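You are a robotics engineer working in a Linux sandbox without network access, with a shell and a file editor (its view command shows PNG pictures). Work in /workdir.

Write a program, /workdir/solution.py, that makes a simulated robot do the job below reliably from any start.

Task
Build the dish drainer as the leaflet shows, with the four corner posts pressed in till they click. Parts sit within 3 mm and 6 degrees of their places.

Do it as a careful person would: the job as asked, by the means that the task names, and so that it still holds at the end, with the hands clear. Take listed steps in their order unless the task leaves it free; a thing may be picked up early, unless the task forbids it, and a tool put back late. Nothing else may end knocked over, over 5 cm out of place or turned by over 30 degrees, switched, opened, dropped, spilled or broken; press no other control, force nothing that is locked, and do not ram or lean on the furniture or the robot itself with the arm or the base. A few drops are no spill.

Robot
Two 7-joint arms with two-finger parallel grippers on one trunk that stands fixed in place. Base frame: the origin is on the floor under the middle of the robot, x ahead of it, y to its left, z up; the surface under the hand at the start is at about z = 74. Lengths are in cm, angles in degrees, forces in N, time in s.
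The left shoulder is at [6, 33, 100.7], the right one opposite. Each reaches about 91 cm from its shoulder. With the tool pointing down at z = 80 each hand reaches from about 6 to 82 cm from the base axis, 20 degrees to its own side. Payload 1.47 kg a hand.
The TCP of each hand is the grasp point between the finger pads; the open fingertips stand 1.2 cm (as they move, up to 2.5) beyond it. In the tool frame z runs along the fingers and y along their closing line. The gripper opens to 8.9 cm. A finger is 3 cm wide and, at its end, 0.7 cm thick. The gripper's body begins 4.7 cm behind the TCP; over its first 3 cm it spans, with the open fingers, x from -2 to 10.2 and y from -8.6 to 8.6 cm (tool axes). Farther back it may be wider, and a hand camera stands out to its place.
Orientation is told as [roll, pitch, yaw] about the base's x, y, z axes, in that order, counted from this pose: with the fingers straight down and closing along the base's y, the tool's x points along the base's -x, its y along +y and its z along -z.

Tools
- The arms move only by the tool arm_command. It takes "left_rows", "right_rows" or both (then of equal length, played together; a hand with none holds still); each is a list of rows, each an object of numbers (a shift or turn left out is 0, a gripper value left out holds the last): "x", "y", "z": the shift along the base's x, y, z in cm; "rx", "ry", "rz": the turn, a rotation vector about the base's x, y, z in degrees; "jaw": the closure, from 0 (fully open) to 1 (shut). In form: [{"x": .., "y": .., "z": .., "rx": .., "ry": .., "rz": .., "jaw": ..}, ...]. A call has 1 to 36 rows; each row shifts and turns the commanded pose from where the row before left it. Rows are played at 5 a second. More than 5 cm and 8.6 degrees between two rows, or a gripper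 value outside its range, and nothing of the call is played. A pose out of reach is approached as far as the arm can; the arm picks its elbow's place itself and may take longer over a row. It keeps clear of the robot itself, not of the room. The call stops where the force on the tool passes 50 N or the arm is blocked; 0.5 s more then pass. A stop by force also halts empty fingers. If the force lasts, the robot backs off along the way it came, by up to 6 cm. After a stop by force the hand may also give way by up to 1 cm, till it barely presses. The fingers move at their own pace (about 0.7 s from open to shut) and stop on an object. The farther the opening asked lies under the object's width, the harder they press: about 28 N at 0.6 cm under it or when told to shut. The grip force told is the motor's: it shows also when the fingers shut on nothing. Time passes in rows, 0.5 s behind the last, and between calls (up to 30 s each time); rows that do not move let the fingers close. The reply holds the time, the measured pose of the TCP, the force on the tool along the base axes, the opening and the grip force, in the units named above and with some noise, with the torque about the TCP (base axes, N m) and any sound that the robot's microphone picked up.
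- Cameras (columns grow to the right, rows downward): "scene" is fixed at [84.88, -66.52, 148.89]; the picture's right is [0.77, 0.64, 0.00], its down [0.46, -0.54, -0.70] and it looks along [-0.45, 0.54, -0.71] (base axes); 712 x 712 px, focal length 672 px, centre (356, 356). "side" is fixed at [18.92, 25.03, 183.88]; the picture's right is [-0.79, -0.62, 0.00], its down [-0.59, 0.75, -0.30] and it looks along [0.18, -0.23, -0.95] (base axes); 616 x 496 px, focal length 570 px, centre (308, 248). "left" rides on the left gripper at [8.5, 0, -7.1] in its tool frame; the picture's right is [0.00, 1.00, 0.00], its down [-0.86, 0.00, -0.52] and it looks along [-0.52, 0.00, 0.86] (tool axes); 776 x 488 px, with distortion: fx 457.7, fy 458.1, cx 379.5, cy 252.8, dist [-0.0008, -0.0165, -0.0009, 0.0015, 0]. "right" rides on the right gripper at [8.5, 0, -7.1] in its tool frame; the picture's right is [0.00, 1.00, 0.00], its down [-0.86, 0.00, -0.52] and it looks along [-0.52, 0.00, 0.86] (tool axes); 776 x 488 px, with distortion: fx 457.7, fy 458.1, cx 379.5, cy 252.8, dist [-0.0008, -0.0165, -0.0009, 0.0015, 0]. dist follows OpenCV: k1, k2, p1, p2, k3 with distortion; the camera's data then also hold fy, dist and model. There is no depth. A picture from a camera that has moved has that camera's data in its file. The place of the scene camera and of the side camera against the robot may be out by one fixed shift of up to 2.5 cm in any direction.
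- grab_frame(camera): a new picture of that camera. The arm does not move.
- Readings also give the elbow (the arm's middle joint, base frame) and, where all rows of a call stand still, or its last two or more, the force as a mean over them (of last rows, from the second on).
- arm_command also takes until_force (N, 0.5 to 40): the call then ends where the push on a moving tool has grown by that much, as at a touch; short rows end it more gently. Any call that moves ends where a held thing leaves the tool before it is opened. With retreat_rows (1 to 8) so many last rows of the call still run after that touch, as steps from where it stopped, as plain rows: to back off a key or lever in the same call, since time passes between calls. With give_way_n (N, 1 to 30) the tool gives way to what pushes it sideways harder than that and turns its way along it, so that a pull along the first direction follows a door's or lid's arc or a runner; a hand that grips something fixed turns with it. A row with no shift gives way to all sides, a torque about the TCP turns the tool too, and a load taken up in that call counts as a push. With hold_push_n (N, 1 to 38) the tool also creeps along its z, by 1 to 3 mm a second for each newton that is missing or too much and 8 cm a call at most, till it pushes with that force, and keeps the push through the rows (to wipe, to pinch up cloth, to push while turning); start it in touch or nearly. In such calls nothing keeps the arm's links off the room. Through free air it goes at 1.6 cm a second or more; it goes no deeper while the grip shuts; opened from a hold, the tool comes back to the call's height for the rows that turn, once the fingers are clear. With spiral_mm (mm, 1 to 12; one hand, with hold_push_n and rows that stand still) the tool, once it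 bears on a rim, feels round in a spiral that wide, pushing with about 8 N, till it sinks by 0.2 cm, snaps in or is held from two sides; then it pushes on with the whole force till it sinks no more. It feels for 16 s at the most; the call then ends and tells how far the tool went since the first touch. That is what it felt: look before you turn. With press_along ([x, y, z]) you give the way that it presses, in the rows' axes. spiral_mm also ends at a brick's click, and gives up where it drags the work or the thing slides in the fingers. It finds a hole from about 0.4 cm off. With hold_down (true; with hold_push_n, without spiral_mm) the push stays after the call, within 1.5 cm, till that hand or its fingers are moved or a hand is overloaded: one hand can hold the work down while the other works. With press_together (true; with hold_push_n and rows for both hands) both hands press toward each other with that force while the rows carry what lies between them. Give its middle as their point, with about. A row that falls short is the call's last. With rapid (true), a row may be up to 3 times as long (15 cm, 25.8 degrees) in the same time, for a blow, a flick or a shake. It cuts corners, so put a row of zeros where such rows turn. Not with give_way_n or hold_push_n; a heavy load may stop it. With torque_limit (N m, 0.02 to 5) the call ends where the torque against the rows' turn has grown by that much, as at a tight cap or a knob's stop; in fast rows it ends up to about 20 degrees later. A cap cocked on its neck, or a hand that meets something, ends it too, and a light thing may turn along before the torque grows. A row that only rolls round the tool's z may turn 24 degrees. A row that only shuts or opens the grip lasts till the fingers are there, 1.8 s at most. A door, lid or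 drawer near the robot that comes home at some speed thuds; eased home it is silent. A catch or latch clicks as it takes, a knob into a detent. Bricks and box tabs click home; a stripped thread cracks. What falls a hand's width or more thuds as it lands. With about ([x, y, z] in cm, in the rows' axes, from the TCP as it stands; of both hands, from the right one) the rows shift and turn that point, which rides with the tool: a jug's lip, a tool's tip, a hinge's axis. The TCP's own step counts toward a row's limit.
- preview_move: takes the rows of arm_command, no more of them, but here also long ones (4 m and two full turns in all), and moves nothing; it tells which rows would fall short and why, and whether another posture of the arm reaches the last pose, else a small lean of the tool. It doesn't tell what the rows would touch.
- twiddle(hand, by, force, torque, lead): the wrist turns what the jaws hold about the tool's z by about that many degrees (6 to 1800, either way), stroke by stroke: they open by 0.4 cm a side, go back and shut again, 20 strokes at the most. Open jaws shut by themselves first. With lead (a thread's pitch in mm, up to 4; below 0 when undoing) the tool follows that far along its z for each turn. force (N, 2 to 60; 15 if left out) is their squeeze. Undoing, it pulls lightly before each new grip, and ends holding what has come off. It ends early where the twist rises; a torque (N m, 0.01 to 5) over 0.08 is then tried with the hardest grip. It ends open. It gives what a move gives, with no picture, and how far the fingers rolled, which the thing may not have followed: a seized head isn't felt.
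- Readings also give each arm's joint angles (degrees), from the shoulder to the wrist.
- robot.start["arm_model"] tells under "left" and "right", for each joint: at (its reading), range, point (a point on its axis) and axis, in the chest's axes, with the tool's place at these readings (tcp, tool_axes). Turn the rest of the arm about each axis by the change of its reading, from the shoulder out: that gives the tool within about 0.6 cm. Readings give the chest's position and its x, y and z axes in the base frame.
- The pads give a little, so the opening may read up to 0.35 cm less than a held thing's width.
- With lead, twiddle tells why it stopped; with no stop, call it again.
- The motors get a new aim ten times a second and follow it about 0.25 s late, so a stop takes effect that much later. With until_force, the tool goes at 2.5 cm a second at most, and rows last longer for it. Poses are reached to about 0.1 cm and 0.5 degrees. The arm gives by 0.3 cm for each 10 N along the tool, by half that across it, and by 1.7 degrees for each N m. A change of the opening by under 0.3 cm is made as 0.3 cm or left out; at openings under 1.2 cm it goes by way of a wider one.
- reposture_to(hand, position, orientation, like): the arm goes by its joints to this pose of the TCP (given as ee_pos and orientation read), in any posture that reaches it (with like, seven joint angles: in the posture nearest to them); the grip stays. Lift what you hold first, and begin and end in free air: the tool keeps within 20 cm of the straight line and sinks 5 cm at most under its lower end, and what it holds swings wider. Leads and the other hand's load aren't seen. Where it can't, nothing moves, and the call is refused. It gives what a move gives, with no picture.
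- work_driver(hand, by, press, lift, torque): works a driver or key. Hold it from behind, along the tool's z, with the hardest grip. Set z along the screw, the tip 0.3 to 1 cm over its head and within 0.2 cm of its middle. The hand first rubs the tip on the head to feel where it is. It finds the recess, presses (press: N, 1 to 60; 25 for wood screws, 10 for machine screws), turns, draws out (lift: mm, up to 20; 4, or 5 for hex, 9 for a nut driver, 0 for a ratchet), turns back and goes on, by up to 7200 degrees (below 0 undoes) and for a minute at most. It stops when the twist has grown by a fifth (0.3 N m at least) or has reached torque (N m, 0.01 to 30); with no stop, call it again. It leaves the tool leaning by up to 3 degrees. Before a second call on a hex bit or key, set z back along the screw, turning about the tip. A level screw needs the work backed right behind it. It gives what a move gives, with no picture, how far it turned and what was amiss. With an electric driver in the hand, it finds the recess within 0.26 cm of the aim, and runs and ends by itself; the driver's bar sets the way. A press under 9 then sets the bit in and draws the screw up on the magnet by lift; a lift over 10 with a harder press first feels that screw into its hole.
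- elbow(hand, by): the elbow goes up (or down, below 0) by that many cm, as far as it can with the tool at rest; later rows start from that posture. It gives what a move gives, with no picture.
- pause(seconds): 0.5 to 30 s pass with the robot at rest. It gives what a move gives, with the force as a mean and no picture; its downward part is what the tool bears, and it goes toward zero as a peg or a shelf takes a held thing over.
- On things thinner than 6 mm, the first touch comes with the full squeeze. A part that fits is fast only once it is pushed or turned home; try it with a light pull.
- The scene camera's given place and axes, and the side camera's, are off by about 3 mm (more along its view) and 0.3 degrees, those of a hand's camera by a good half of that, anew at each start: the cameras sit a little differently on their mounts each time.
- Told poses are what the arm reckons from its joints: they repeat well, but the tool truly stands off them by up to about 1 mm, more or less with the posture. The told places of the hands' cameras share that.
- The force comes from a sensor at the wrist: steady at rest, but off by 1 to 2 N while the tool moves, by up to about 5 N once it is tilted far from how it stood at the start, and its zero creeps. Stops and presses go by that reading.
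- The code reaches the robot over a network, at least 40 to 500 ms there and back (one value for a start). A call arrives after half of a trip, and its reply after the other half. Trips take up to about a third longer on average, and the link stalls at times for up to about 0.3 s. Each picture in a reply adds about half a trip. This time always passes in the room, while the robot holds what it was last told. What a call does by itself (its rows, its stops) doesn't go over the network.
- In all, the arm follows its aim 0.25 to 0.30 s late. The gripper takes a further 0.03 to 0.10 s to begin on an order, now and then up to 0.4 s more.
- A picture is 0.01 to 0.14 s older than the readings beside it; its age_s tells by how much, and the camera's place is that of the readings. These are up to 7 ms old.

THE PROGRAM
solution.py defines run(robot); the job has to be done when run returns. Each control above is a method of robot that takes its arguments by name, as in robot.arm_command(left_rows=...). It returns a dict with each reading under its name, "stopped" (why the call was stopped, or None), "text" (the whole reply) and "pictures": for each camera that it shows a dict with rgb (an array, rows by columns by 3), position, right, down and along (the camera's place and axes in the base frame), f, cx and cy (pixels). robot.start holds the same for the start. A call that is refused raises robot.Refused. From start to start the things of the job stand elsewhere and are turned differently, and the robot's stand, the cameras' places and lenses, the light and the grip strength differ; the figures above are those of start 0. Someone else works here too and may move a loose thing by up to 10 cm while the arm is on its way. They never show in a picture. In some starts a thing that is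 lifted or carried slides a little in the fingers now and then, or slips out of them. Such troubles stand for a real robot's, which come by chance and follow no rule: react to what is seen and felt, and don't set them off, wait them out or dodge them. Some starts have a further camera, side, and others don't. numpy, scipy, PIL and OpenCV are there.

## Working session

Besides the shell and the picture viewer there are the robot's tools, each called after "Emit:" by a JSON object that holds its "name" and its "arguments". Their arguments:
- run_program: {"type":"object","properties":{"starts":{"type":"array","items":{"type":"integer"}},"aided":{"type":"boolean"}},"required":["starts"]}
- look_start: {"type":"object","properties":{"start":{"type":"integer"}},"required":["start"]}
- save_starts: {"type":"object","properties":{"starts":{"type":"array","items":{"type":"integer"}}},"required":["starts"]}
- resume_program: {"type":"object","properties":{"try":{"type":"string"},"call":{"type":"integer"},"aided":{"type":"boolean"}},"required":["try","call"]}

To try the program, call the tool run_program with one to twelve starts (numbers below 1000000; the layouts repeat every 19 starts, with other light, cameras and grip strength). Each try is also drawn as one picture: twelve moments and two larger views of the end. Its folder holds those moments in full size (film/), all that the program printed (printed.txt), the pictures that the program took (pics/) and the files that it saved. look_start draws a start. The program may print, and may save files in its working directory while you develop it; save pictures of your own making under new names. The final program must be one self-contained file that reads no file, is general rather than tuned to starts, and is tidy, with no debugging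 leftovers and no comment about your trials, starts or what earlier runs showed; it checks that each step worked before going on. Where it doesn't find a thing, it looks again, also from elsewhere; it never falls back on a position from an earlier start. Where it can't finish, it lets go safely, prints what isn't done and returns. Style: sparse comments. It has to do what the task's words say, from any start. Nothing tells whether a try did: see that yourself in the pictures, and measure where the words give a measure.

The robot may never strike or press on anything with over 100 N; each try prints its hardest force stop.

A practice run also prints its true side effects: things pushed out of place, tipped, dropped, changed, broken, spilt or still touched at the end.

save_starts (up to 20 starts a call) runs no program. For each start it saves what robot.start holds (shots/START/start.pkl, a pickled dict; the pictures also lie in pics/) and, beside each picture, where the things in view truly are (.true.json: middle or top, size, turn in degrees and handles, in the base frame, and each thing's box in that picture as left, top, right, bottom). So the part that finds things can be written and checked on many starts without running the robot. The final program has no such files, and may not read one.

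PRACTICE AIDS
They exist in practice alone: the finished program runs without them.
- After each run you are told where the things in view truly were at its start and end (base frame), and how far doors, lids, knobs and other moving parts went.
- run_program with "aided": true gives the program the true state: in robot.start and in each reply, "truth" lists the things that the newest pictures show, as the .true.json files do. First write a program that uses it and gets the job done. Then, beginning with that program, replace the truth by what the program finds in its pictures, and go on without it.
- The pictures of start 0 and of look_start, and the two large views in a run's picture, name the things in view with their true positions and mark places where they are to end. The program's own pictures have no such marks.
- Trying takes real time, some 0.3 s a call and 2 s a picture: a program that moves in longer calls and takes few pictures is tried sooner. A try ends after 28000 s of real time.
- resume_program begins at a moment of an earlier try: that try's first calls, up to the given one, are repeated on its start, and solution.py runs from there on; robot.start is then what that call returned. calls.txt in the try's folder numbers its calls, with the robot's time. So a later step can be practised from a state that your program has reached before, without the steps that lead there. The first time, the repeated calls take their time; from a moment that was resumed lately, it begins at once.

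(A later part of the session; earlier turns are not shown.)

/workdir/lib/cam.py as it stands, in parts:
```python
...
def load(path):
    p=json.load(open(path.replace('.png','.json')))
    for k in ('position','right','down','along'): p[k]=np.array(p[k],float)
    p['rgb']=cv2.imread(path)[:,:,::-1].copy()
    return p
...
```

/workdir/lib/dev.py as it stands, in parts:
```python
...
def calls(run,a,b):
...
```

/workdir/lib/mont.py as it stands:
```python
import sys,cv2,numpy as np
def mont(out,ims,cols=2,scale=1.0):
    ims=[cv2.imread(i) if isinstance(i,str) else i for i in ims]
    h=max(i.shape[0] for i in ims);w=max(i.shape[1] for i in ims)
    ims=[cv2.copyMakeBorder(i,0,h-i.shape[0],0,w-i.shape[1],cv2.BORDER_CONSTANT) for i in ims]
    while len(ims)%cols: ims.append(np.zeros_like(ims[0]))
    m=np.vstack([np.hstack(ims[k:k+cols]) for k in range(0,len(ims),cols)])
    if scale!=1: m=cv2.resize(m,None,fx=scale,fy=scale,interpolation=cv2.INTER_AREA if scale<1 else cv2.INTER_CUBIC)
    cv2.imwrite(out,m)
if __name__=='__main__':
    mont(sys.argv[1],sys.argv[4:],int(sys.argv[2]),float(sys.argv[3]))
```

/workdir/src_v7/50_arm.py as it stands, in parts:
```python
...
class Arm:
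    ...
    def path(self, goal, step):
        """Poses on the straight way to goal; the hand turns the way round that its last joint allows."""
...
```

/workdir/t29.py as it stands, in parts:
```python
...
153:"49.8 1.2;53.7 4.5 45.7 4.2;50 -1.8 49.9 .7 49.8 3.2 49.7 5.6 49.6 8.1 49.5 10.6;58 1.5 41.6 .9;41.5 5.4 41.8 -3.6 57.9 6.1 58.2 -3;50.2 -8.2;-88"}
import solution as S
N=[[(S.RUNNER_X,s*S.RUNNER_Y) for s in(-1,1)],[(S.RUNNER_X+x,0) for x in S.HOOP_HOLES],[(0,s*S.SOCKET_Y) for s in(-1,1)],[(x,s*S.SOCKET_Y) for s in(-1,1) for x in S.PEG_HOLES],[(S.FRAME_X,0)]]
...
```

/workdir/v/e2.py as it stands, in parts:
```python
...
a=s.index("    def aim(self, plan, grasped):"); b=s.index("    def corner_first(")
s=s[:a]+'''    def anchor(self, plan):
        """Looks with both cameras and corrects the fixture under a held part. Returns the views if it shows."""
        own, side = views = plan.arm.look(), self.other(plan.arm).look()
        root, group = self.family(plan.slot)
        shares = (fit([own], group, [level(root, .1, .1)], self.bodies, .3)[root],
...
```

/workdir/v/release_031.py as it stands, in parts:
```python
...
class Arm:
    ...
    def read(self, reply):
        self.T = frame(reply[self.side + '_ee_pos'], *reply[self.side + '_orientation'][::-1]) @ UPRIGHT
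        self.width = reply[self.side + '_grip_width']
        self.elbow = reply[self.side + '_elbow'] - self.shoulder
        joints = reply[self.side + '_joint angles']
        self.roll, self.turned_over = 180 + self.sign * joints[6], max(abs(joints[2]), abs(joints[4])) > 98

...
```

View /workdir/v/a.png

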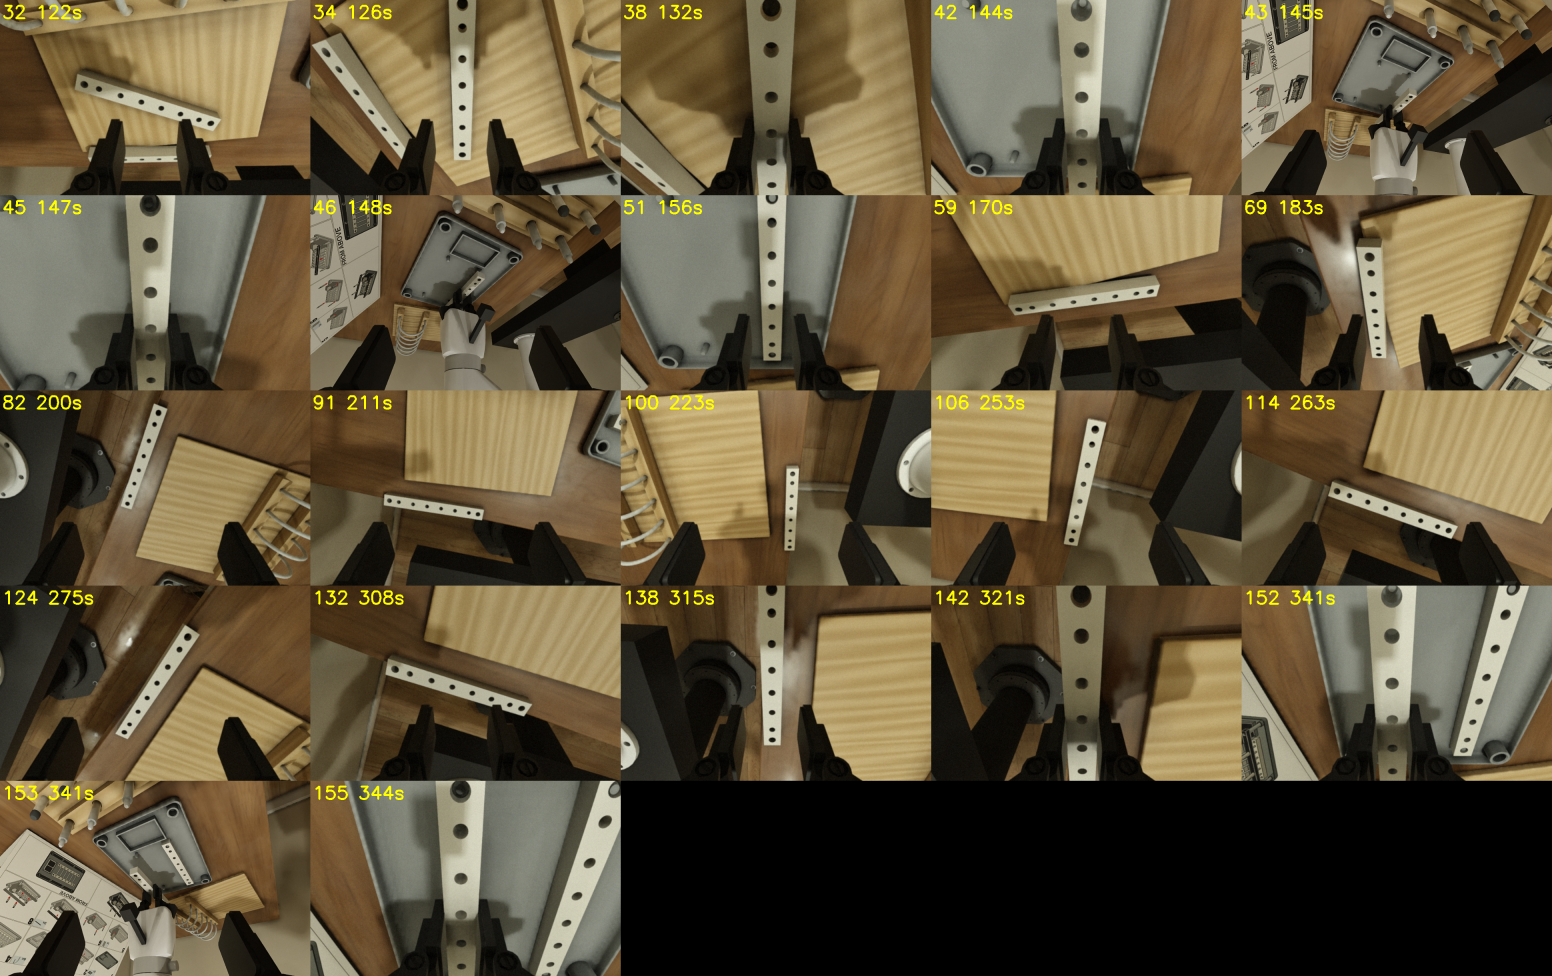

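```bash
cd /workdir; cmp solution.py v/release_031.py
```

```text
(no output)
```

Emit:
{"name": "run_program", "arguments": {"starts": [154,155,156,157,158,159,160]}}

```text
start 154: the program ran to its end; ended at 888 s after 548 calls; force stops 0; side effects: none; picture: runs/032_start154/film.png
truly, at the start (base frame, cm): drainer base middle [48.7, -8.1, 75.2], turned -91.0 degrees; hoop runner middle [48.7, 27.6, 75.8], turned -88.0 degrees; hoop runner middle [60.6, 36.4, 74.8], turned 4.0 degrees; plate hoop middle [56.5, 31.5, 79.4], turned -90.0 degrees; plate hoop middle [56.5, 27.4, 79.4], turned -90.0 degrees; plate hoop middle [56.5, 23.3, 79.4], turned -90.0 degrees; plate hoop middle [56.5, 19.2, 79.4], turned -90.0 degrees; plate hoop middle [56.5, 15.1, 79.4], turned -90.0 degrees; plate hoop middle [56.5, 11.0, 79.4], turned -90.0 degrees; side rail middle [49.5, -52.1, 75.7], turned 6.0 degrees; side rail middle [49.0, -47.3, 75.7], turned 6.0 degrees; cup peg middle [37.2, -35.6, 78.6], turned -84.0 degrees; cup peg middle [44.1, -34.9, 78.6], turned -84.0 degrees; cup peg middle [51.1, -34.1, 78.6], turned -84.0 degrees; cup peg middle [58.1, -33.4, 78.6], turned -84.0 degrees; cutlery holder middle [54.3, -40.3, 79.2], turned -84.0 degrees
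truly, at the end (base frame, cm): drainer base middle [48.7, -8.4, 75.2], turned -91.0 degrees; hoop runner middle [52.7, -5.2, 75.5], turned -91.0 degrees; hoop runner middle [44.7, -5.2, 75.5], turned -91.0 degrees; plate hoop middle [48.7, -11.5, 78.9], turned -91.0 degrees; plate hoop middle [48.8, -8.9, 78.9], turned -91.0 degrees; plate hoop middle [48.8, -6.4, 78.9], turned -91.0 degrees; plate hoop middle [48.7, -3.9, 78.9], turned -91.0 degrees; plate hoop middle [48.8, -1.4, 78.9], turned -91.0 degrees; plate hoop middle [48.8, 1.1, 78.9], turned -91.0 degrees; side rail middle [56.9, -8.5, 82.0], turned 89.0 degrees; side rail middle [40.5, -8.4, 82.0], turned 89.0 degrees; cup peg middle [40.6, -3.8, 84.7], turned 76.0 degrees; cup peg middle [40.5, -12.9, 84.7], turned 77.0 degrees; cup peg middle [57.0, -4.0, 84.7], turned 76.0 degrees; cup peg middle [56.9, -13.0, 84.7], turned 75.0 degrees; cutlery holder middle [48.5, -17.9, 78.9], turned -91.0 degrees
The drainer is built.

start 155: the program ran to its end; ended at 899 s after 493 calls; force stops 0; side effects: none; picture: runs/032_start155/film.png
truly, at the start (base frame, cm): drainer base middle [57.1, -1.1, 75.2], turned -90.0 degrees; hoop runner middle [46.2, 24.3, 75.8], turned -102.0 degrees; hoop runner middle [37.4, 29.8, 75.0], turned 97.0 degrees; plate hoop middle [62.2, 39.2, 79.4], turned -86.0 degrees; plate hoop middle [62.4, 35.1, 79.4], turned -86.0 degrees; plate hoop middle [62.7, 31.0, 79.4], turned -86.0 degrees; plate hoop middle [63.0, 26.9, 79.4], turned -86.0 degrees; plate hoop middle [63.2, 22.8, 79.4], turned -86.0 degrees; plate hoop middle [63.5, 18.7, 79.4], turned -86.0 degrees; side rail middle [54.3, -46.4, 75.7], turned -1.0 degrees; side rail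 middle [54.4, -41.6, 75.7], turned -1.0 degrees; cup peg middle [44.2, -28.5, 78.6], turned -91.0 degrees; cup peg middle [51.2, -28.7, 78.6], turned -91.0 degrees; cup peg middle [58.2, -28.8, 78.6], turned -91.0 degrees; cup peg middle [65.2, -28.9, 78.6], turned -91.0 degrees; cutlery holder middle [60.6, -35.4, 79.2], turned -91.0 degrees
truly, at the end (base frame, cm): drainer base middle [57.0, -1.1, 75.2], turned -90.0 degrees; hoop runner middle [61.1, 2.1, 75.5], turned -90.0 degrees; hoop runner middle [53.1, 2.0, 75.5], turned -90.0 degrees; plate hoop middle [57.1, -4.2, 78.9], turned -90.0 degrees; plate hoop middle [57.1, -1.7, 78.9], turned -90.0 degrees; plate hoop middle [57.1, 0.8, 78.9], turned -90.0 degrees; plate hoop middle [57.1, 3.3, 78.9], turned -90.0 degrees; plate hoop middle [57.1, 5.8, 78.9], turned -90.0 degrees; plate hoop middle [57.1, 8.3, 78.9], turned -90.0 degrees; side rail middle [65.3, -1.1, 82.0], turned 90.0 degrees; side rail middle [48.8, -1.1, 82.0], turned 90.0 degrees; cup peg middle [48.8, 3.5, 84.7], turned 59.0 degrees; cup peg middle [48.8, -5.5, 84.7], turned 60.0 degrees; cup peg middle [65.3, -5.5, 84.7], turned 60.0 degrees; cup peg middle [65.3, 3.4, 84.7], turned -45.0 degrees; cutlery holder middle [57.1, -10.5, 78.9], turned -90.0 degrees
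The drainer is built.

start 156: the program ran to its end; ended at 1468 s after 642 calls; force stops 0; side effects: drainer peg3 on the floor; picture: runs/032_start156/film.png
truly, at the start (base frame, cm): drainer base middle [62.8, 0.3, 75.2], turned -91.0 degrees; hoop runner middle [55.1, 34.8, 75.8], turned -88.0 degrees; hoop runner middle [42.3, 33.8, 75.5], turned -70.0 degrees; plate hoop middle [66.2, 45.4, 79.4], turned -88.0 degrees; plate hoop middle [66.3, 41.3, 79.4], turned -88.0 degrees; plate hoop middle [66.5, 37.2, 79.4], turned -88.0 degrees; plate hoop middle [66.6, 33.1, 79.4], turned -88.0 degrees; plate hoop middle [66.8, 29.0, 79.4], turned -88.0 degrees; plate hoop middle [66.9, 24.9, 79.4], turned -88.0 degrees; side rail middle [58.5, -42.4, 75.7], turned 0.0 degrees; side rail middle [58.5, -37.6, 75.7], turned 0.0 degrees; cup peg middle [48.0, -24.7, 78.6], turned -90.0 degrees; cup peg middle [55.0, -24.7, 78.6], turned -90.0 degrees; cup peg middle [62.0, -24.7, 78.6], turned -90.0 degrees; cup peg middle [69.0, -24.7, 78.6], turned -90.0 degrees; cutlery holder middle [58.5, -49.8, 78.2], turned 124.0 degrees
truly, at the end (base frame, cm): drainer base middle [62.7, 0.2, 75.2], turned -91.0 degrees; hoop runner middle [58.7, 3.4, 75.5], turned 89.0 degrees; hoop runner middle [66.7, 3.3, 75.5], turned -91.0 degrees; plate hoop middle [62.6, -2.8, 78.9], turned -91.0 degrees; plate hoop middle [62.6, -0.4, 78.9], turned -91.0 degrees; plate hoop middle [62.7, 2.1, 78.9], turned -91.0 degrees; plate hoop middle [62.8, 4.9, 78.9], turned -91.0 degrees; plate hoop middle [62.9, 7.2, 78.9], turned -91.0 degrees; plate hoop middle [62.9, 9.7, 78.9], turned -91.0 degrees; side rail middle [70.9, 0.0, 82.0], turned 89.0 degrees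; side rail middle [54.5, 0.4, 82.0], turned 89.0 degrees; cup peg middle [71.0, 4.5, 84.7], turned -23.0 degrees; cup peg middle [54.5, -4.1, 84.7], turned 59.0 degrees; cup peg middle [54.6, 4.9, 84.7], turned 59.0 degrees; cup peg middle [116.8, -88.7, 0.7], turned -59.0 degrees; cutlery holder middle [62.6, -9.2, 78.9], turned 89.0 degrees
Stopped: a peg is not to be found
Not done: 1 of 4 pegs not fitted

start 157: the program ran to its end; ended at 939 s after 547 calls; force stops 0; side effects: none; picture: runs/032_start157/film.png
truly, at the start (base frame, cm): drainer base middle [44.7, 1.5, 75.2], turned -88.0 degrees; hoop runner middle [62.1, 33.2, 74.8], turned 98.0 degrees; hoop runner middle [25.6, 14.9, 74.8], turned -86.0 degrees; plate hoop middle [51.5, 41.5, 79.4], turned -90.0 degrees; plate hoop middle [51.5, 37.4, 79.4], turned -90.0 degrees; plate hoop middle [51.5, 33.3, 79.4], turned -90.0 degrees; plate hoop middle [51.5, 29.2, 79.4], turned -90.0 degrees; plate hoop middle [51.5, 25.1, 79.4], turned -90.0 degrees; plate hoop middle [51.5, 21.0, 79.4], turned -90.0 degrees; side rail middle [45.8, -42.9, 75.7], turned 3.0 degrees; side rail middle [45.5, -38.1, 75.7], turned 3.0 degrees; cup peg middle [34.2, -25.9, 78.6], turned -87.0 degrees; cup peg middle [41.2, -25.5, 78.6], turned -87.0 degrees; cup peg middle [48.2, -25.0, 78.6], turned -87.0 degrees; cup peg middle [55.2, -24.6, 78.6], turned -87.0 degrees; cutlery holder middle [51.1, -31.4, 79.2], turned -87.0 degrees
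truly, at the end (base frame, cm): drainer base middle [44.7, 1.5, 75.2], turned -88.0 degrees; hoop runner middle [40.6, 4.5, 75.5], turned -88.0 degrees; hoop runner middle [48.6, 4.7, 75.5], turned -88.0 degrees; plate hoop middle [44.8, -1.6, 78.9], turned -88.0 degrees; plate hoop middle [44.7, 0.9, 78.9], turned -88.0 degrees; plate hoop middle [44.6, 3.4, 78.9], turned -88.0 degrees; plate hoop middle [44.6, 5.9, 78.9], turned -88.0 degrees; plate hoop middle [44.5, 8.4, 78.9], turned -88.0 degrees; plate hoop middle [44.5, 10.9, 78.9], turned -88.0 degrees; side rail middle [52.8, 1.8, 82.0], turned 92.0 degrees; side rail middle [36.5, 1.3, 82.0], turned 92.0 degrees; cup peg middle [36.4, 5.7, 84.7], turned -58.0 degrees; cup peg middle [36.6, -3.2, 84.7], turned 62.0 degrees; cup peg middle [52.7, 6.3, 84.7], turned 61.0 degrees; cup peg middle [53.0, -2.7, 84.7], turned 62.0 degrees; cutlery holder middle [45.0, -7.9, 78.9], turned -87.0 degrees
The drainer is built.

start 158: the program ran to its end; ended at 1004 s after 483 calls; force stops 0; side effects: none; picture: runs/032_start158/film.png
truly, at the start (base frame, cm): drainer base middle [48.5, -2.3, 75.2], turned -92.0 degrees; hoop runner middle [44.3, 44.2, 75.2], turned 8.0 degrees; hoop runner middle [65.2, 38.7, 74.8], turned -91.0 degrees; plate hoop middle [54.8, 37.5, 79.4], turned -95.0 degrees; plate hoop middle [54.4, 33.4, 79.4], turned -95.0 degrees; plate hoop middle [54.1, 29.3, 79.4], turned -95.0 degrees; plate hoop middle [53.8, 25.2, 79.4], turned -95.0 degrees; plate hoop middle [53.4, 21.1, 79.4], turned -95.0 degrees; plate hoop middle [53.1, 17.0, 79.4], turned -95.0 degrees; side rail middle [48.5, -47.4, 75.7], turned 0.0 degrees; side rail middle [48.5,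 -42.6, 75.7], turned 0.0 degrees; cup peg middle [38.0, -29.7, 78.6], turned -90.0 degrees; cup peg middle [45.0, -29.7, 78.6], turned -90.0 degrees; cup peg middle [52.0, -29.7, 78.6], turned -90.0 degrees; cup peg middle [59.0, -29.7, 78.6], turned -90.0 degrees; cutlery holder middle [66.0, -32.0, 78.8], turned 156.0 degrees
truly, at the end (base frame, cm): drainer base middle [48.4, -2.5, 75.2], turned -93.0 degrees; hoop runner middle [52.6, 0.5, 75.5], turned -92.0 degrees; hoop runner middle [44.6, 0.8, 75.5], turned 88.0 degrees; plate hoop middle [48.4, -5.5, 78.9], turned -92.0 degrees; plate hoop middle [48.5, -3.1, 78.9], turned -92.0 degrees; plate hoop middle [48.6, -0.5, 78.9], turned -93.0 degrees; plate hoop middle [48.7, 2.0, 78.9], turned -92.0 degrees; plate hoop middle [48.7, 4.4, 78.9], turned -92.0 degrees; plate hoop middle [48.8, 7.0, 78.9], turned -92.0 degrees; side rail middle [56.7, -2.8, 82.0], turned 87.0 degrees; side rail middle [40.2, -2.1, 82.0], turned 88.0 degrees; cup peg middle [40.4, 2.3, 84.7], turned 56.0 degrees; cup peg middle [40.1, -6.6, 84.7], turned 58.0 degrees; cup peg middle [56.9, 1.7, 84.7], turned 58.0 degrees; cup peg middle [56.5, -7.3, 84.7], turned 57.0 degrees; cutlery holder middle [48.0, -11.9, 78.9], turned 88.0 degrees
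The drainer is built.

start 159: the program ran to its end; ended at 952 s after 478 calls; force stops 0; side effects: none; picture: runs/032_start159/film.png
truly, at the start (base frame, cm): drainer base middle [56.7, 7.9, 75.2], turned -89.0 degrees; hoop runner middle [71.4, 42.0, 74.8], turned -90.0 degrees; hoop runner middle [44.7, 38.3, 75.8], turned 112.0 degrees; plate hoop middle [63.3, 48.4, 79.4], turned -103.0 degrees; plate hoop middle [62.4, 44.4, 79.4], turned -103.0 degrees; plate hoop middle [61.5, 40.4, 79.4], turned -103.0 degrees; plate hoop middle [60.6, 36.4, 79.4], turned -103.0 degrees; plate hoop middle [59.7, 32.4, 79.4], turned -103.0 degrees; plate hoop middle [58.8, 28.4, 79.4], turned -103.0 degrees; side rail middle [54.7, -36.8, 75.7], turned -2.0 degrees; side rail middle [54.9, -32.0, 75.7], turned -2.0 degrees; cup peg middle [44.7, -18.8, 78.6], turned -92.0 degrees; cup peg middle [51.7, -19.0, 78.6], turned -92.0 degrees; cup peg middle [58.7, -19.2, 78.6], turned -92.0 degrees; cup peg middle [65.7, -19.4, 78.6], turned -92.0 degrees; cutlery holder middle [57.4, -44.4, 78.2], turned 178.0 degrees
truly, at the end (base frame, cm): drainer base middle [56.7, 7.8, 75.2], turned -89.0 degrees; hoop runner middle [52.6, 10.9, 75.5], turned 91.0 degrees; hoop runner middle [60.6, 11.1, 75.5], turned 91.0 degrees; plate hoop middle [56.7, 4.7, 78.9], turned -89.0 degrees; plate hoop middle [56.6, 7.2, 78.9], turned -88.0 degrees; plate hoop middle [56.6, 9.7, 78.9], turned -89.0 degrees; plate hoop middle [56.6, 12.2, 78.9], turned -89.0 degrees; plate hoop middle [56.5, 14.8, 78.9], turned -89.0 degrees; plate hoop middle [56.4, 17.2, 78.9], turned -89.0 degrees; side rail middle [64.9, 8.0, 82.0], turned 91.0 degrees; side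 rail middle [48.4, 7.7, 82.0], turned 91.0 degrees; cup peg middle [64.8, 12.4, 84.7], turned -59.0 degrees; cup peg middle [48.4, 12.2, 84.7], turned 46.0 degrees; cup peg middle [48.5, 3.2, 84.7], turned 46.0 degrees; cup peg middle [65.0, 3.5, 84.7], turned -59.0 degrees; cutlery holder middle [56.8, -1.5, 78.9], turned -89.0 degrees
The drainer is built.

start 160: the program ran to its end; ended at 922 s after 498 calls; force stops 0; side effects: none; picture: runs/032_start160/film.png
truly, at the start (base frame, cm): drainer base middle [65.5, 4.8, 75.2], turned -91.0 degrees; hoop runner middle [58.7, 38.5, 75.8], turned -87.0 degrees; hoop runner middle [48.3, 38.4, 75.8], turned -63.0 degrees; plate hoop middle [69.7, 49.2, 79.4], turned -87.0 degrees; plate hoop middle [69.9, 45.1, 79.4], turned -87.0 degrees; plate hoop middle [70.1, 41.0, 79.4], turned -87.0 degrees; plate hoop middle [70.2, 36.9, 79.4], turned -87.0 degrees; plate hoop middle [70.4, 32.8, 79.4], turned -87.0 degrees; plate hoop middle [70.6, 28.8, 79.4], turned -87.0 degrees; side rail middle [64.3, -38.4, 75.7], turned 5.0 degrees; side rail middle [63.9, -33.6, 75.7], turned 5.0 degrees; cup peg middle [52.3, -21.8, 78.6], turned -85.0 degrees; cup peg middle [59.2, -21.1, 78.6], turned -85.0 degrees; cup peg middle [66.2, -20.5, 78.6], turned -85.0 degrees; cup peg middle [73.2, -19.8, 78.6], turned -85.0 degrees; cutlery holder middle [74.8, -26.8, 79.2], turned 103.0 degrees
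truly, at the end (base frame, cm): drainer base middle [65.5, 4.7, 75.2], turned -91.0 degrees; hoop runner middle [61.5, 7.9, 75.5], turned 89.0 degrees; hoop runner middle [69.5, 7.8, 75.5], turned -91.0 degrees; plate hoop middle [65.4, 1.7, 78.9], turned -91.0 degrees; plate hoop middle [65.5, 4.1, 78.9], turned -91.0 degrees; plate hoop middle [65.5, 6.7, 78.9], turned -91.0 degrees; plate hoop middle [65.5, 9.1, 78.9], turned -91.0 degrees; plate hoop middle [65.5, 11.6, 78.9], turned -91.0 degrees; plate hoop middle [65.6, 14.2, 78.9], turned -91.0 degrees; side rail middle [73.7, 4.5, 82.0], turned 89.0 degrees; side rail middle [57.3, 4.9, 82.0], turned 89.0 degrees; cup peg middle [73.8, 9.0, 84.7], turned -16.0 degrees; cup peg middle [57.4, 9.4, 84.7], turned 44.0 degrees; cup peg middle [57.2, 0.4, 84.7], turned 58.0 degrees; cup peg middle [73.7, 0.0, 84.7], turned -46.0 degrees; cutlery holder middle [65.4, -4.7, 78.9], turned 89.0 degrees
The drainer is built.
```

```bash
cd /workdir && python - <<'EOF'
import sys,glob,cv2,json; sys.path.insert(0,'lib')
from mont import mont
d='runs/032_start156'; C=[l.split() for l in open(d+'/calls.txt')]; G=[(int(c[0]),float(c[1])) for c in C if c[3]=='grab_frame']
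fs=sorted([f for f in glob.glob(d+'/pics/*.png') if not f.split('/')[-1].startswith('000')],key=lambda f:int(f.split('/')[-1].split('_')[0]))
sel=[(g,f) for g,f in zip(G,fs) if g[0]>425]
print(' | '.join('%d %.0fs %s %s'%(*g,f.split('_')[-1][0],[round(x) for x in json.load(open(f[:-3]+'json'))['position']]) for g,f in sel[:46]))
ims=[]
for g,f in sel[:30]:
    im=cv2.imread(f); cv2.putText(im,'%d %ds'%g,(5,45),0,1.5,(0,255,255),3); ims.append(im)
mont('v/a.png',ims,5,.4)
EOF
```

```text
428 857s r [66, -32, 93] | 442 886s r [55, 14, 99] | 443 886s l [34, 38, 114] | 445 889s r [55, 14, 96] | 446 890s l [34, 38, 114] | 451 898s r [55, 13, 100] | 458 915s l [48, -31, 95] | 466 933s l [76, 0, 101] | 467 933s r [52, -25, 111] | 469 940s l [76, 0, 98] | 470 940s r [52, -25, 111] | 475 949s l [76, 0, 102] | 478 956s r [74, -29, 95] | 488 974s r [70, -34, 104] | 490 980s r [78, -18, 106] | 492 985s r [64, -7, 104] | 497 1009s l [51, -10, 103] | 499 1014s l [64, -6, 104] | 501 1020s l [63, 8, 103] | 505 1039s r [49, 0, 109] | 507 1044s r [68, -11, 112] | 509 1049s r [60, -31, 109] | 512 1067s r [73, -17, 97] | 514 1072s r [78, -3, 99] | 516 1077s r [65, 2, 97] | 519 1086s r [57, -25, 109] | 521 1091s r [68, -43, 112] | 523 1096s r [52, -57, 109] | 526 1106s r [64, -71, 97] | 528 1111s r [81, -67, 98] | 530 1116s r [72, -52, 97] | 534 1129s l [50, 1, 109] | 536 1134s l [68, 12, 111] | 538 1139s l [60, 32, 109] | 541 1150s l [73, 18, 98] | 543 1156s l [78, 6, 100] | 545 1161s l [66, -1, 98] | 548 1174s l [58, 26, 109] | 550 1179s l [68, 44, 111] | 552 1184s l [52, 56, 109] | 555 1194s l [66, 25, 97] | 557 1199s l [72, 13, 99] | 559 1204s l [60, 5, 97] | 564 1222s r [61, 0, 104] | 567 1229s r [76, -10, 106] | 569 1234s r [70, -27, 104]
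```

View /workdir/v/a.png

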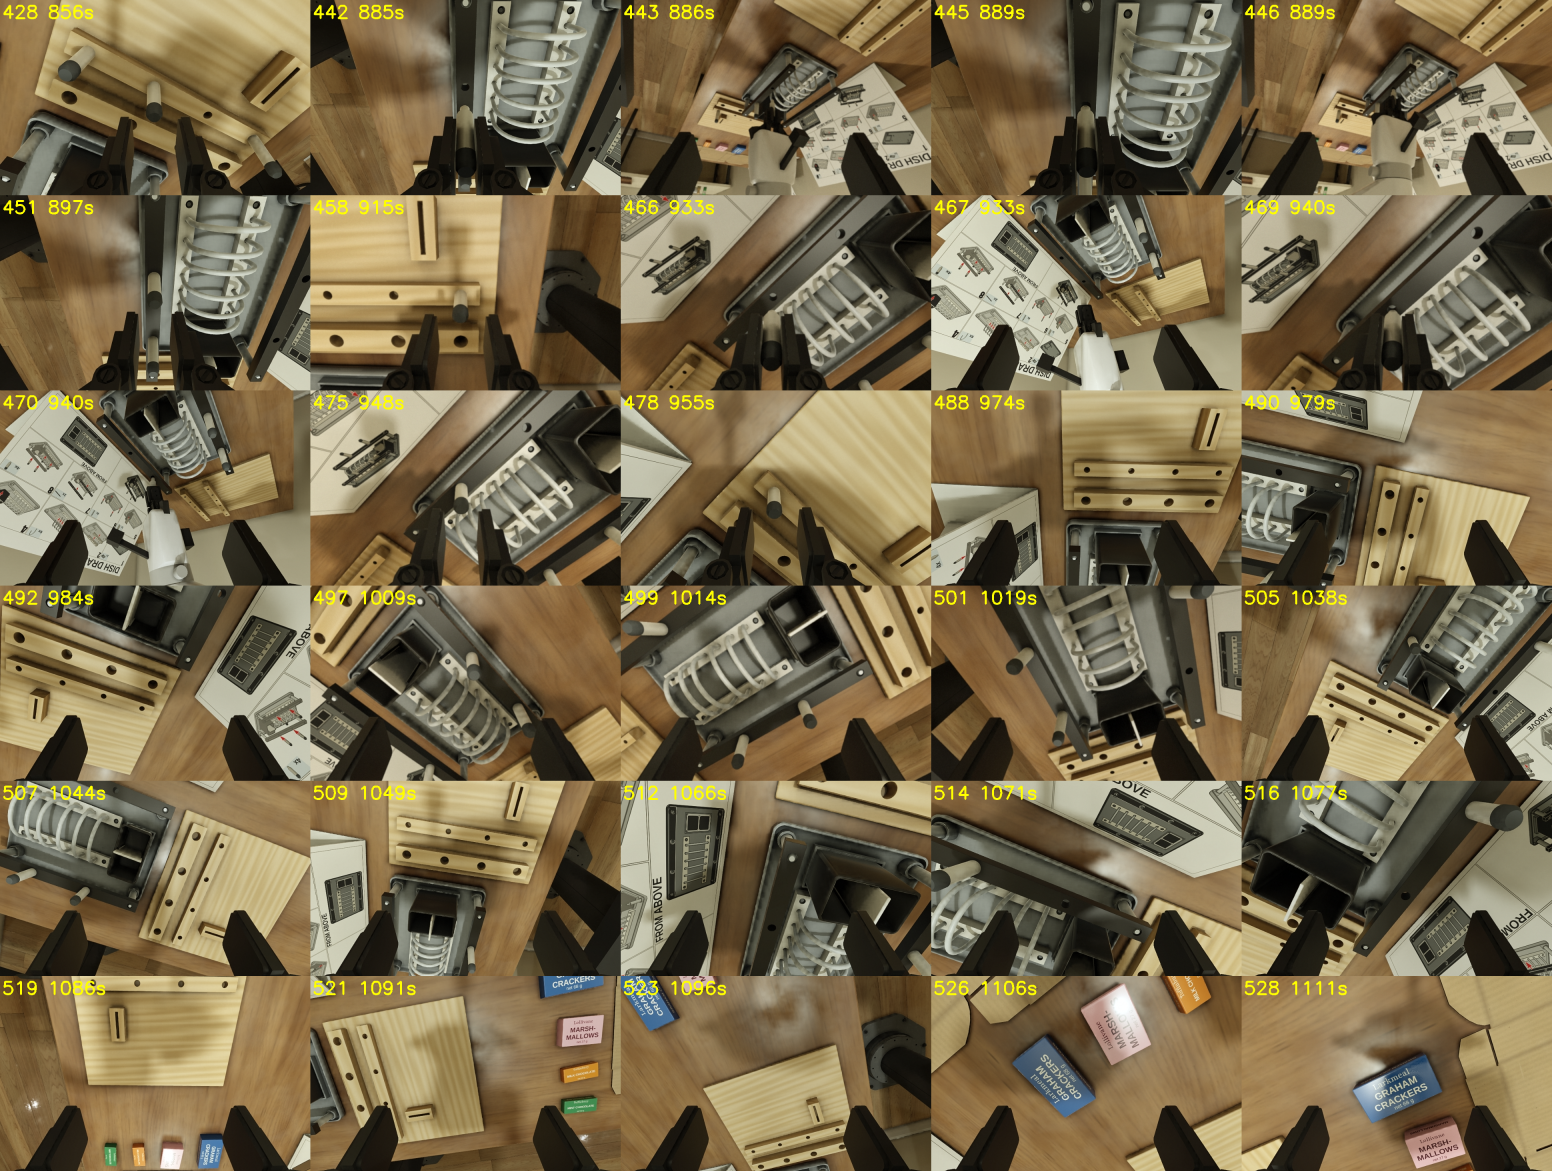

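```bash
cd /workdir; sed -n 478,488p runs/032_start156/calls.txt; sed -n 458,466p runs/032_start156/calls.txt; ls runs/032_start156/film
```

```text
478 955.5 s grab_frame
479 956.8 s arm_command
480 959.4 s arm_command
481 961.0 s arm_command
482 962.4 s arm_command
483 966.2 s arm_command
484 968.2 s arm_command
485 969.4 s arm_command
486 971.0 s arm_command
487 974.2 s arm_command
488 974.5 s grab_frame
458 915.2 s grab_frame
459 916.5 s arm_command
460 919.0 s arm_command
461 920.4 s arm_command
462 921.9 s arm_command
463 925.7 s arm_command
464 927.3 s arm_command
465 932.8 s arm_command
466 933.0 s grab_frame
00_0s.png
01_39s.png
02_90s.png
03_166s.png
04_239s.png
05_334s.png
06_520s.png
07_714s.png
08_933s.png
09_1096s.png
10_1283s.png
11_1468s.png
```

```bash
cd /workdir && cat > solution.py <<'EOF'
def run(robot):
    s = robot.start
    print(s['stopped'], '|', s.get('heard'), '|', s['right_ee_pos'], s['right_grip_width'], s['right_contact_force'])
    for _ in range(4):
        r = robot.grab_frame(camera='scene')
        r = robot.pause(seconds=1.0)
        print(r['time'], r.get('heard'))
EOF
```

```text
(no output)
```

Emit:
{"name": "resume_program", "arguments": {"try": "032_start156", "call": 483}}

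```text
start 156: the program ran to its end; ended at 975 s after 8 calls; force stops 0; side effects: drainer peg3 is still touched; picture: runs/033_start156/film.png
truly, at the start (base frame, cm): drainer base middle [62.8, 0.3, 75.2], turned -91.0 degrees; hoop runner middle [55.1, 34.8, 75.8], turned -88.0 degrees; hoop runner middle [42.3, 33.8, 75.5], turned -70.0 degrees; plate hoop middle [66.2, 45.4, 79.4], turned -88.0 degrees; plate hoop middle [66.3, 41.3, 79.4], turned -88.0 degrees; plate hoop middle [66.5, 37.2, 79.4], turned -88.0 degrees; plate hoop middle [66.6, 33.1, 79.4], turned -88.0 degrees; plate hoop middle [66.8, 29.0, 79.4], turned -88.0 degrees; plate hoop middle [66.9, 24.9, 79.4], turned -88.0 degrees; side rail middle [58.5, -42.4, 75.7], turned 0.0 degrees; side rail middle [58.5, -37.6, 75.7], turned 0.0 degrees; cup peg middle [48.0, -24.7, 78.6], turned -90.0 degrees; cup peg middle [55.0, -24.7, 78.6], turned -90.0 degrees; cup peg middle [62.0, -24.7, 78.6], turned -90.0 degrees; cup peg middle [69.0, -24.7, 78.6], turned -90.0 degrees; cutlery holder middle [58.5, -49.8, 78.2], turned 124.0 degrees
truly, at the end (base frame, cm): drainer base middle [62.7, 0.2, 75.2], turned -91.0 degrees; hoop runner middle [58.7, 3.4, 75.5], turned 89.0 degrees; hoop runner middle [66.7, 3.3, 75.5], turned -91.0 degrees; plate hoop middle [62.6, -2.8, 78.9], turned -91.0 degrees; plate hoop middle [62.6, -0.4, 78.9], turned -91.0 degrees; plate hoop middle [62.7, 2.1, 78.9], turned -91.0 degrees; plate hoop middle [62.8, 4.9, 78.9], turned -91.0 degrees; plate hoop middle [62.9, 7.2, 78.9], turned -91.0 degrees; plate hoop middle [62.9, 9.7, 78.9], turned -91.0 degrees; side rail middle [70.9, 0.0, 82.0], turned 89.0 degrees; side rail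 middle [54.5, 0.4, 82.0], turned 89.0 degrees; cup peg middle [71.0, 4.5, 84.7], turned -23.0 degrees; cup peg middle [54.5, -4.1, 84.7], turned 59.0 degrees; cup peg middle [54.6, 4.9, 84.7], turned 59.0 degrees; cup peg middle [69.0, -24.7, 81.6], turned -90.0 degrees; cutlery holder middle [62.6, -9.2, 78.9], turned 89.0 degrees
None | None | [68.87, -24.43, 84.23] 1.28 [0.6, -0.5, -0.8]
968.3 None
970.5 None
972.6 None
974.7 None
```

```bash
cd /workdir && cp v/release_031.py solution.py && cmp solution.py runs/032_start156/solution.py && echo restored && ls runs/033*/ runs/033*/pics | head -20
```

```text
restored
runs/033_start156/:
calls.txt
film
film.png
pics
printed.txt
solution.py

runs/033_start156/pics:
534_scene.json
534_scene.png
536_scene.json
536_scene.png
538_scene.json
538_scene.png
540_scene.json
540_scene.png
```

```bash
cd /workdir && cp runs/033_start156/solution.py solution.py && sed -i 's/range(4)/range(3)/' solution.py && head -3 runs/033_start156/calls.txt; tail -n 10 runs/033_start156/calls.txt | head -4
```

```text
1 7.8 s arm_command
2 9.8 s elbow
3 13.0 s arm_command
482 962.4 s arm_command
483 966.2 s arm_command
484 966.4 s grab_frame
485 968.3 s pause
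```

Emit:
{"name": "resume_program", "arguments": {"try": "032_start156", "call": 484}}

```text
start 156: the program ran to its end; ended at 976 s after 6 calls; force stops 0; side effects: drainer peg3 is still touched; picture: runs/034_start156/film.png
truly, at the start (base frame, cm): drainer base middle [62.8, 0.3, 75.2], turned -91.0 degrees; hoop runner middle [55.1, 34.8, 75.8], turned -88.0 degrees; hoop runner middle [42.3, 33.8, 75.5], turned -70.0 degrees; plate hoop middle [66.2, 45.4, 79.4], turned -88.0 degrees; plate hoop middle [66.3, 41.3, 79.4], turned -88.0 degrees; plate hoop middle [66.5, 37.2, 79.4], turned -88.0 degrees; plate hoop middle [66.6, 33.1, 79.4], turned -88.0 degrees; plate hoop middle [66.8, 29.0, 79.4], turned -88.0 degrees; plate hoop middle [66.9, 24.9, 79.4], turned -88.0 degrees; side rail middle [58.5, -42.4, 75.7], turned 0.0 degrees; side rail middle [58.5, -37.6, 75.7], turned 0.0 degrees; cup peg middle [48.0, -24.7, 78.6], turned -90.0 degrees; cup peg middle [55.0, -24.7, 78.6], turned -90.0 degrees; cup peg middle [62.0, -24.7, 78.6], turned -90.0 degrees; cup peg middle [69.0, -24.7, 78.6], turned -90.0 degrees; cutlery holder middle [58.5, -49.8, 78.2], turned 124.0 degrees
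truly, at the end (base frame, cm): drainer base middle [62.7, 0.2, 75.2], turned -91.0 degrees; hoop runner middle [58.7, 3.4, 75.5], turned 89.0 degrees; hoop runner middle [66.7, 3.3, 75.5], turned -91.0 degrees; plate hoop middle [62.6, -2.8, 78.9], turned -91.0 degrees; plate hoop middle [62.6, -0.4, 78.9], turned -91.0 degrees; plate hoop middle [62.7, 2.1, 78.9], turned -91.0 degrees; plate hoop middle [62.8, 4.9, 78.9], turned -91.0 degrees; plate hoop middle [62.9, 7.2, 78.9], turned -91.0 degrees; plate hoop middle [62.9, 9.7, 78.9], turned -91.0 degrees; side rail middle [70.9, 0.0, 82.0], turned 89.0 degrees; side rail middle [54.5, 0.4, 82.0], turned 89.0 degrees; cup peg middle [71.0, 4.5, 84.7], turned -23.0 degrees; cup peg middle [54.5, -4.1, 84.7], turned 59.0 degrees; cup peg middle [54.6, 4.9, 84.7], turned 59.0 degrees; cup peg middle [70.9, -4.5, 89.9], turned -46.0 degrees; cutlery holder middle [62.6, -9.2, 78.9], turned 89.0 degrees
None | None | [70.59, -4.45, 92.52] 1.28 [0.5, -0.7, -0.7]
971.7 None
973.8 None
975.9 None
```

```bash
cd /workdir && cp v/release_031.py solution.py && cmp solution.py runs/032_start156/solution.py && echo restored
```

```text
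restored
```

```bash
cd /workdir; python - <<'EOF'
import sys,glob,cv2,re; sys.path.insert(0,'lib'); sys.dont_write_bytecode=True
from mont import mont
ims=[]
for d in sorted(glob.glob('runs/032_start*')):
    if d.endswith('156'): continue
    fs=sorted(glob.glob(d+'/pics/*.png'),key=lambda f:int(f.split('/')[-1].split('_')[0]))
    im=cv2.imread(fs[-2]); cv2.putText(im,d[-3:],(5,35),0,1.2,(0,255,255),2); ims.append(im)
mont('v/a.png',ims,3,.6)
s=open('t29.py').read()
new='''D={154:"48.7 -8.4;52.7 -5.2 44.7 -5.2;48.7 -11.5 48.8 -8.9 48.8 -6.4 48.7 -3.9 48.8 -1.4 48.8 1.1;56.9 -8.5 40.5 -8.4;40.6 -3.8 40.5 -12.9 57 -4 56.9 -13;48.5 -17.9;-91",
155:"57 -1.1;61.1 2.1 53.1 2;57.1 -4.2 57.1 -1.7 57.1 .8 57.1 3.3 57.1 5.8 57.1 8.3;65.3 -1.1 48.8 -1.1;48.8 3.5 48.8 -5.5 65.3 -5.5 65.3 3.4;57.1 -10.5;-90",
157:"44.7 1.5;40.6 4.5 48.6 4.7;44.8 -1.6 44.7 .9 44.6 3.4 44.6 5.9 44.5 8.4 44.5 10.9;52.8 1.8 36.5 1.3;36.4 5.7 36.6 -3.2 52.7 6.3 53 -2.7;45 -7.9;-88",
158:"48.4 -2.5;52.6 .5 44.6 .8;48.4 -5.5 48.5 -3.1 48.6 -.5 48.7 2 48.7 4.4 48.8 7;56.7 -2.8 40.2 -2.1;40.4 2.3 40.1 -6.6 56.9 1.7 56.5 -7.3;48 -11.9;-93",
159:"56.7 7.8;52.6 10.9 60.6 11.1;56.7 4.7 56.6 7.2 56.6 9.7 56.6 12.2 56.5 14.8 56.4 17.2;64.9 8 48.4 7.7;64.8 12.4 48.4 12.2 48.5 3.2 65 3.5;56.8 -1.5;-89",
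160:"65.5 4.7;61.5 7.9 69.5 7.8;65.4 1.7 65.5 4.1 65.5 6.7 65.5 9.1 65.5 11.6 65.6 14.2;73.7 4.5 57.3 4.9;73.8 9 57.4 9.4 57.2 .4 73.7 0;65.4 -4.7;-91"}
'''
sys.path.insert(0,'.'); exec(s[:s.index('D={')]+new+s[s.index('import solution'):])
EOF
cmp solution.py v/release_031.py && wc -l solution.py && grep -nE "open\(|pickle|truth|dbg" solution.py | head
```

```text
154 [(0.9), (1.2), (1.4), (1.6), (1.1)]
155 [(1.4), (1.1), (1.0), (1.4), (1.0)]
157 [(1.4), (1.4), (1.0), (1.0), (0.3)]
158 [(1.1), (1.7), (1.7), (1.9), (0.9)]
159 [(0.5), (1.4), (1.1), (0.9), (1.2)]
160 [(0.9), (1.3), (0.6), (1.0), (0.6)]
1837 solution.py
```

View /workdir/v/a.png

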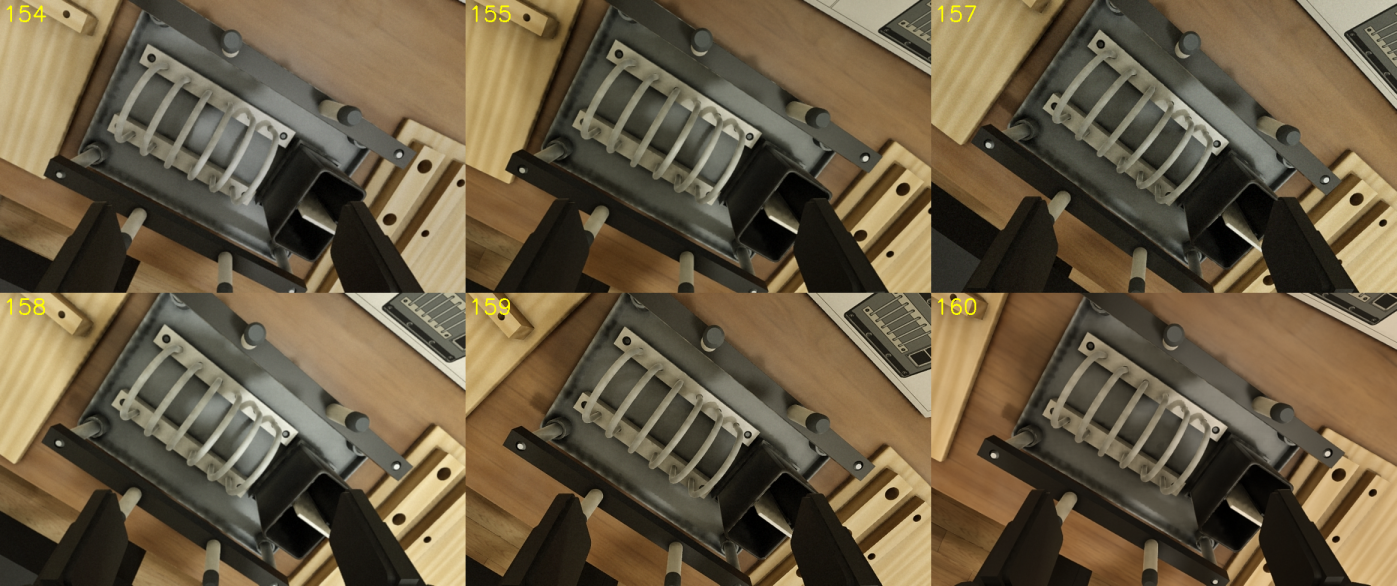

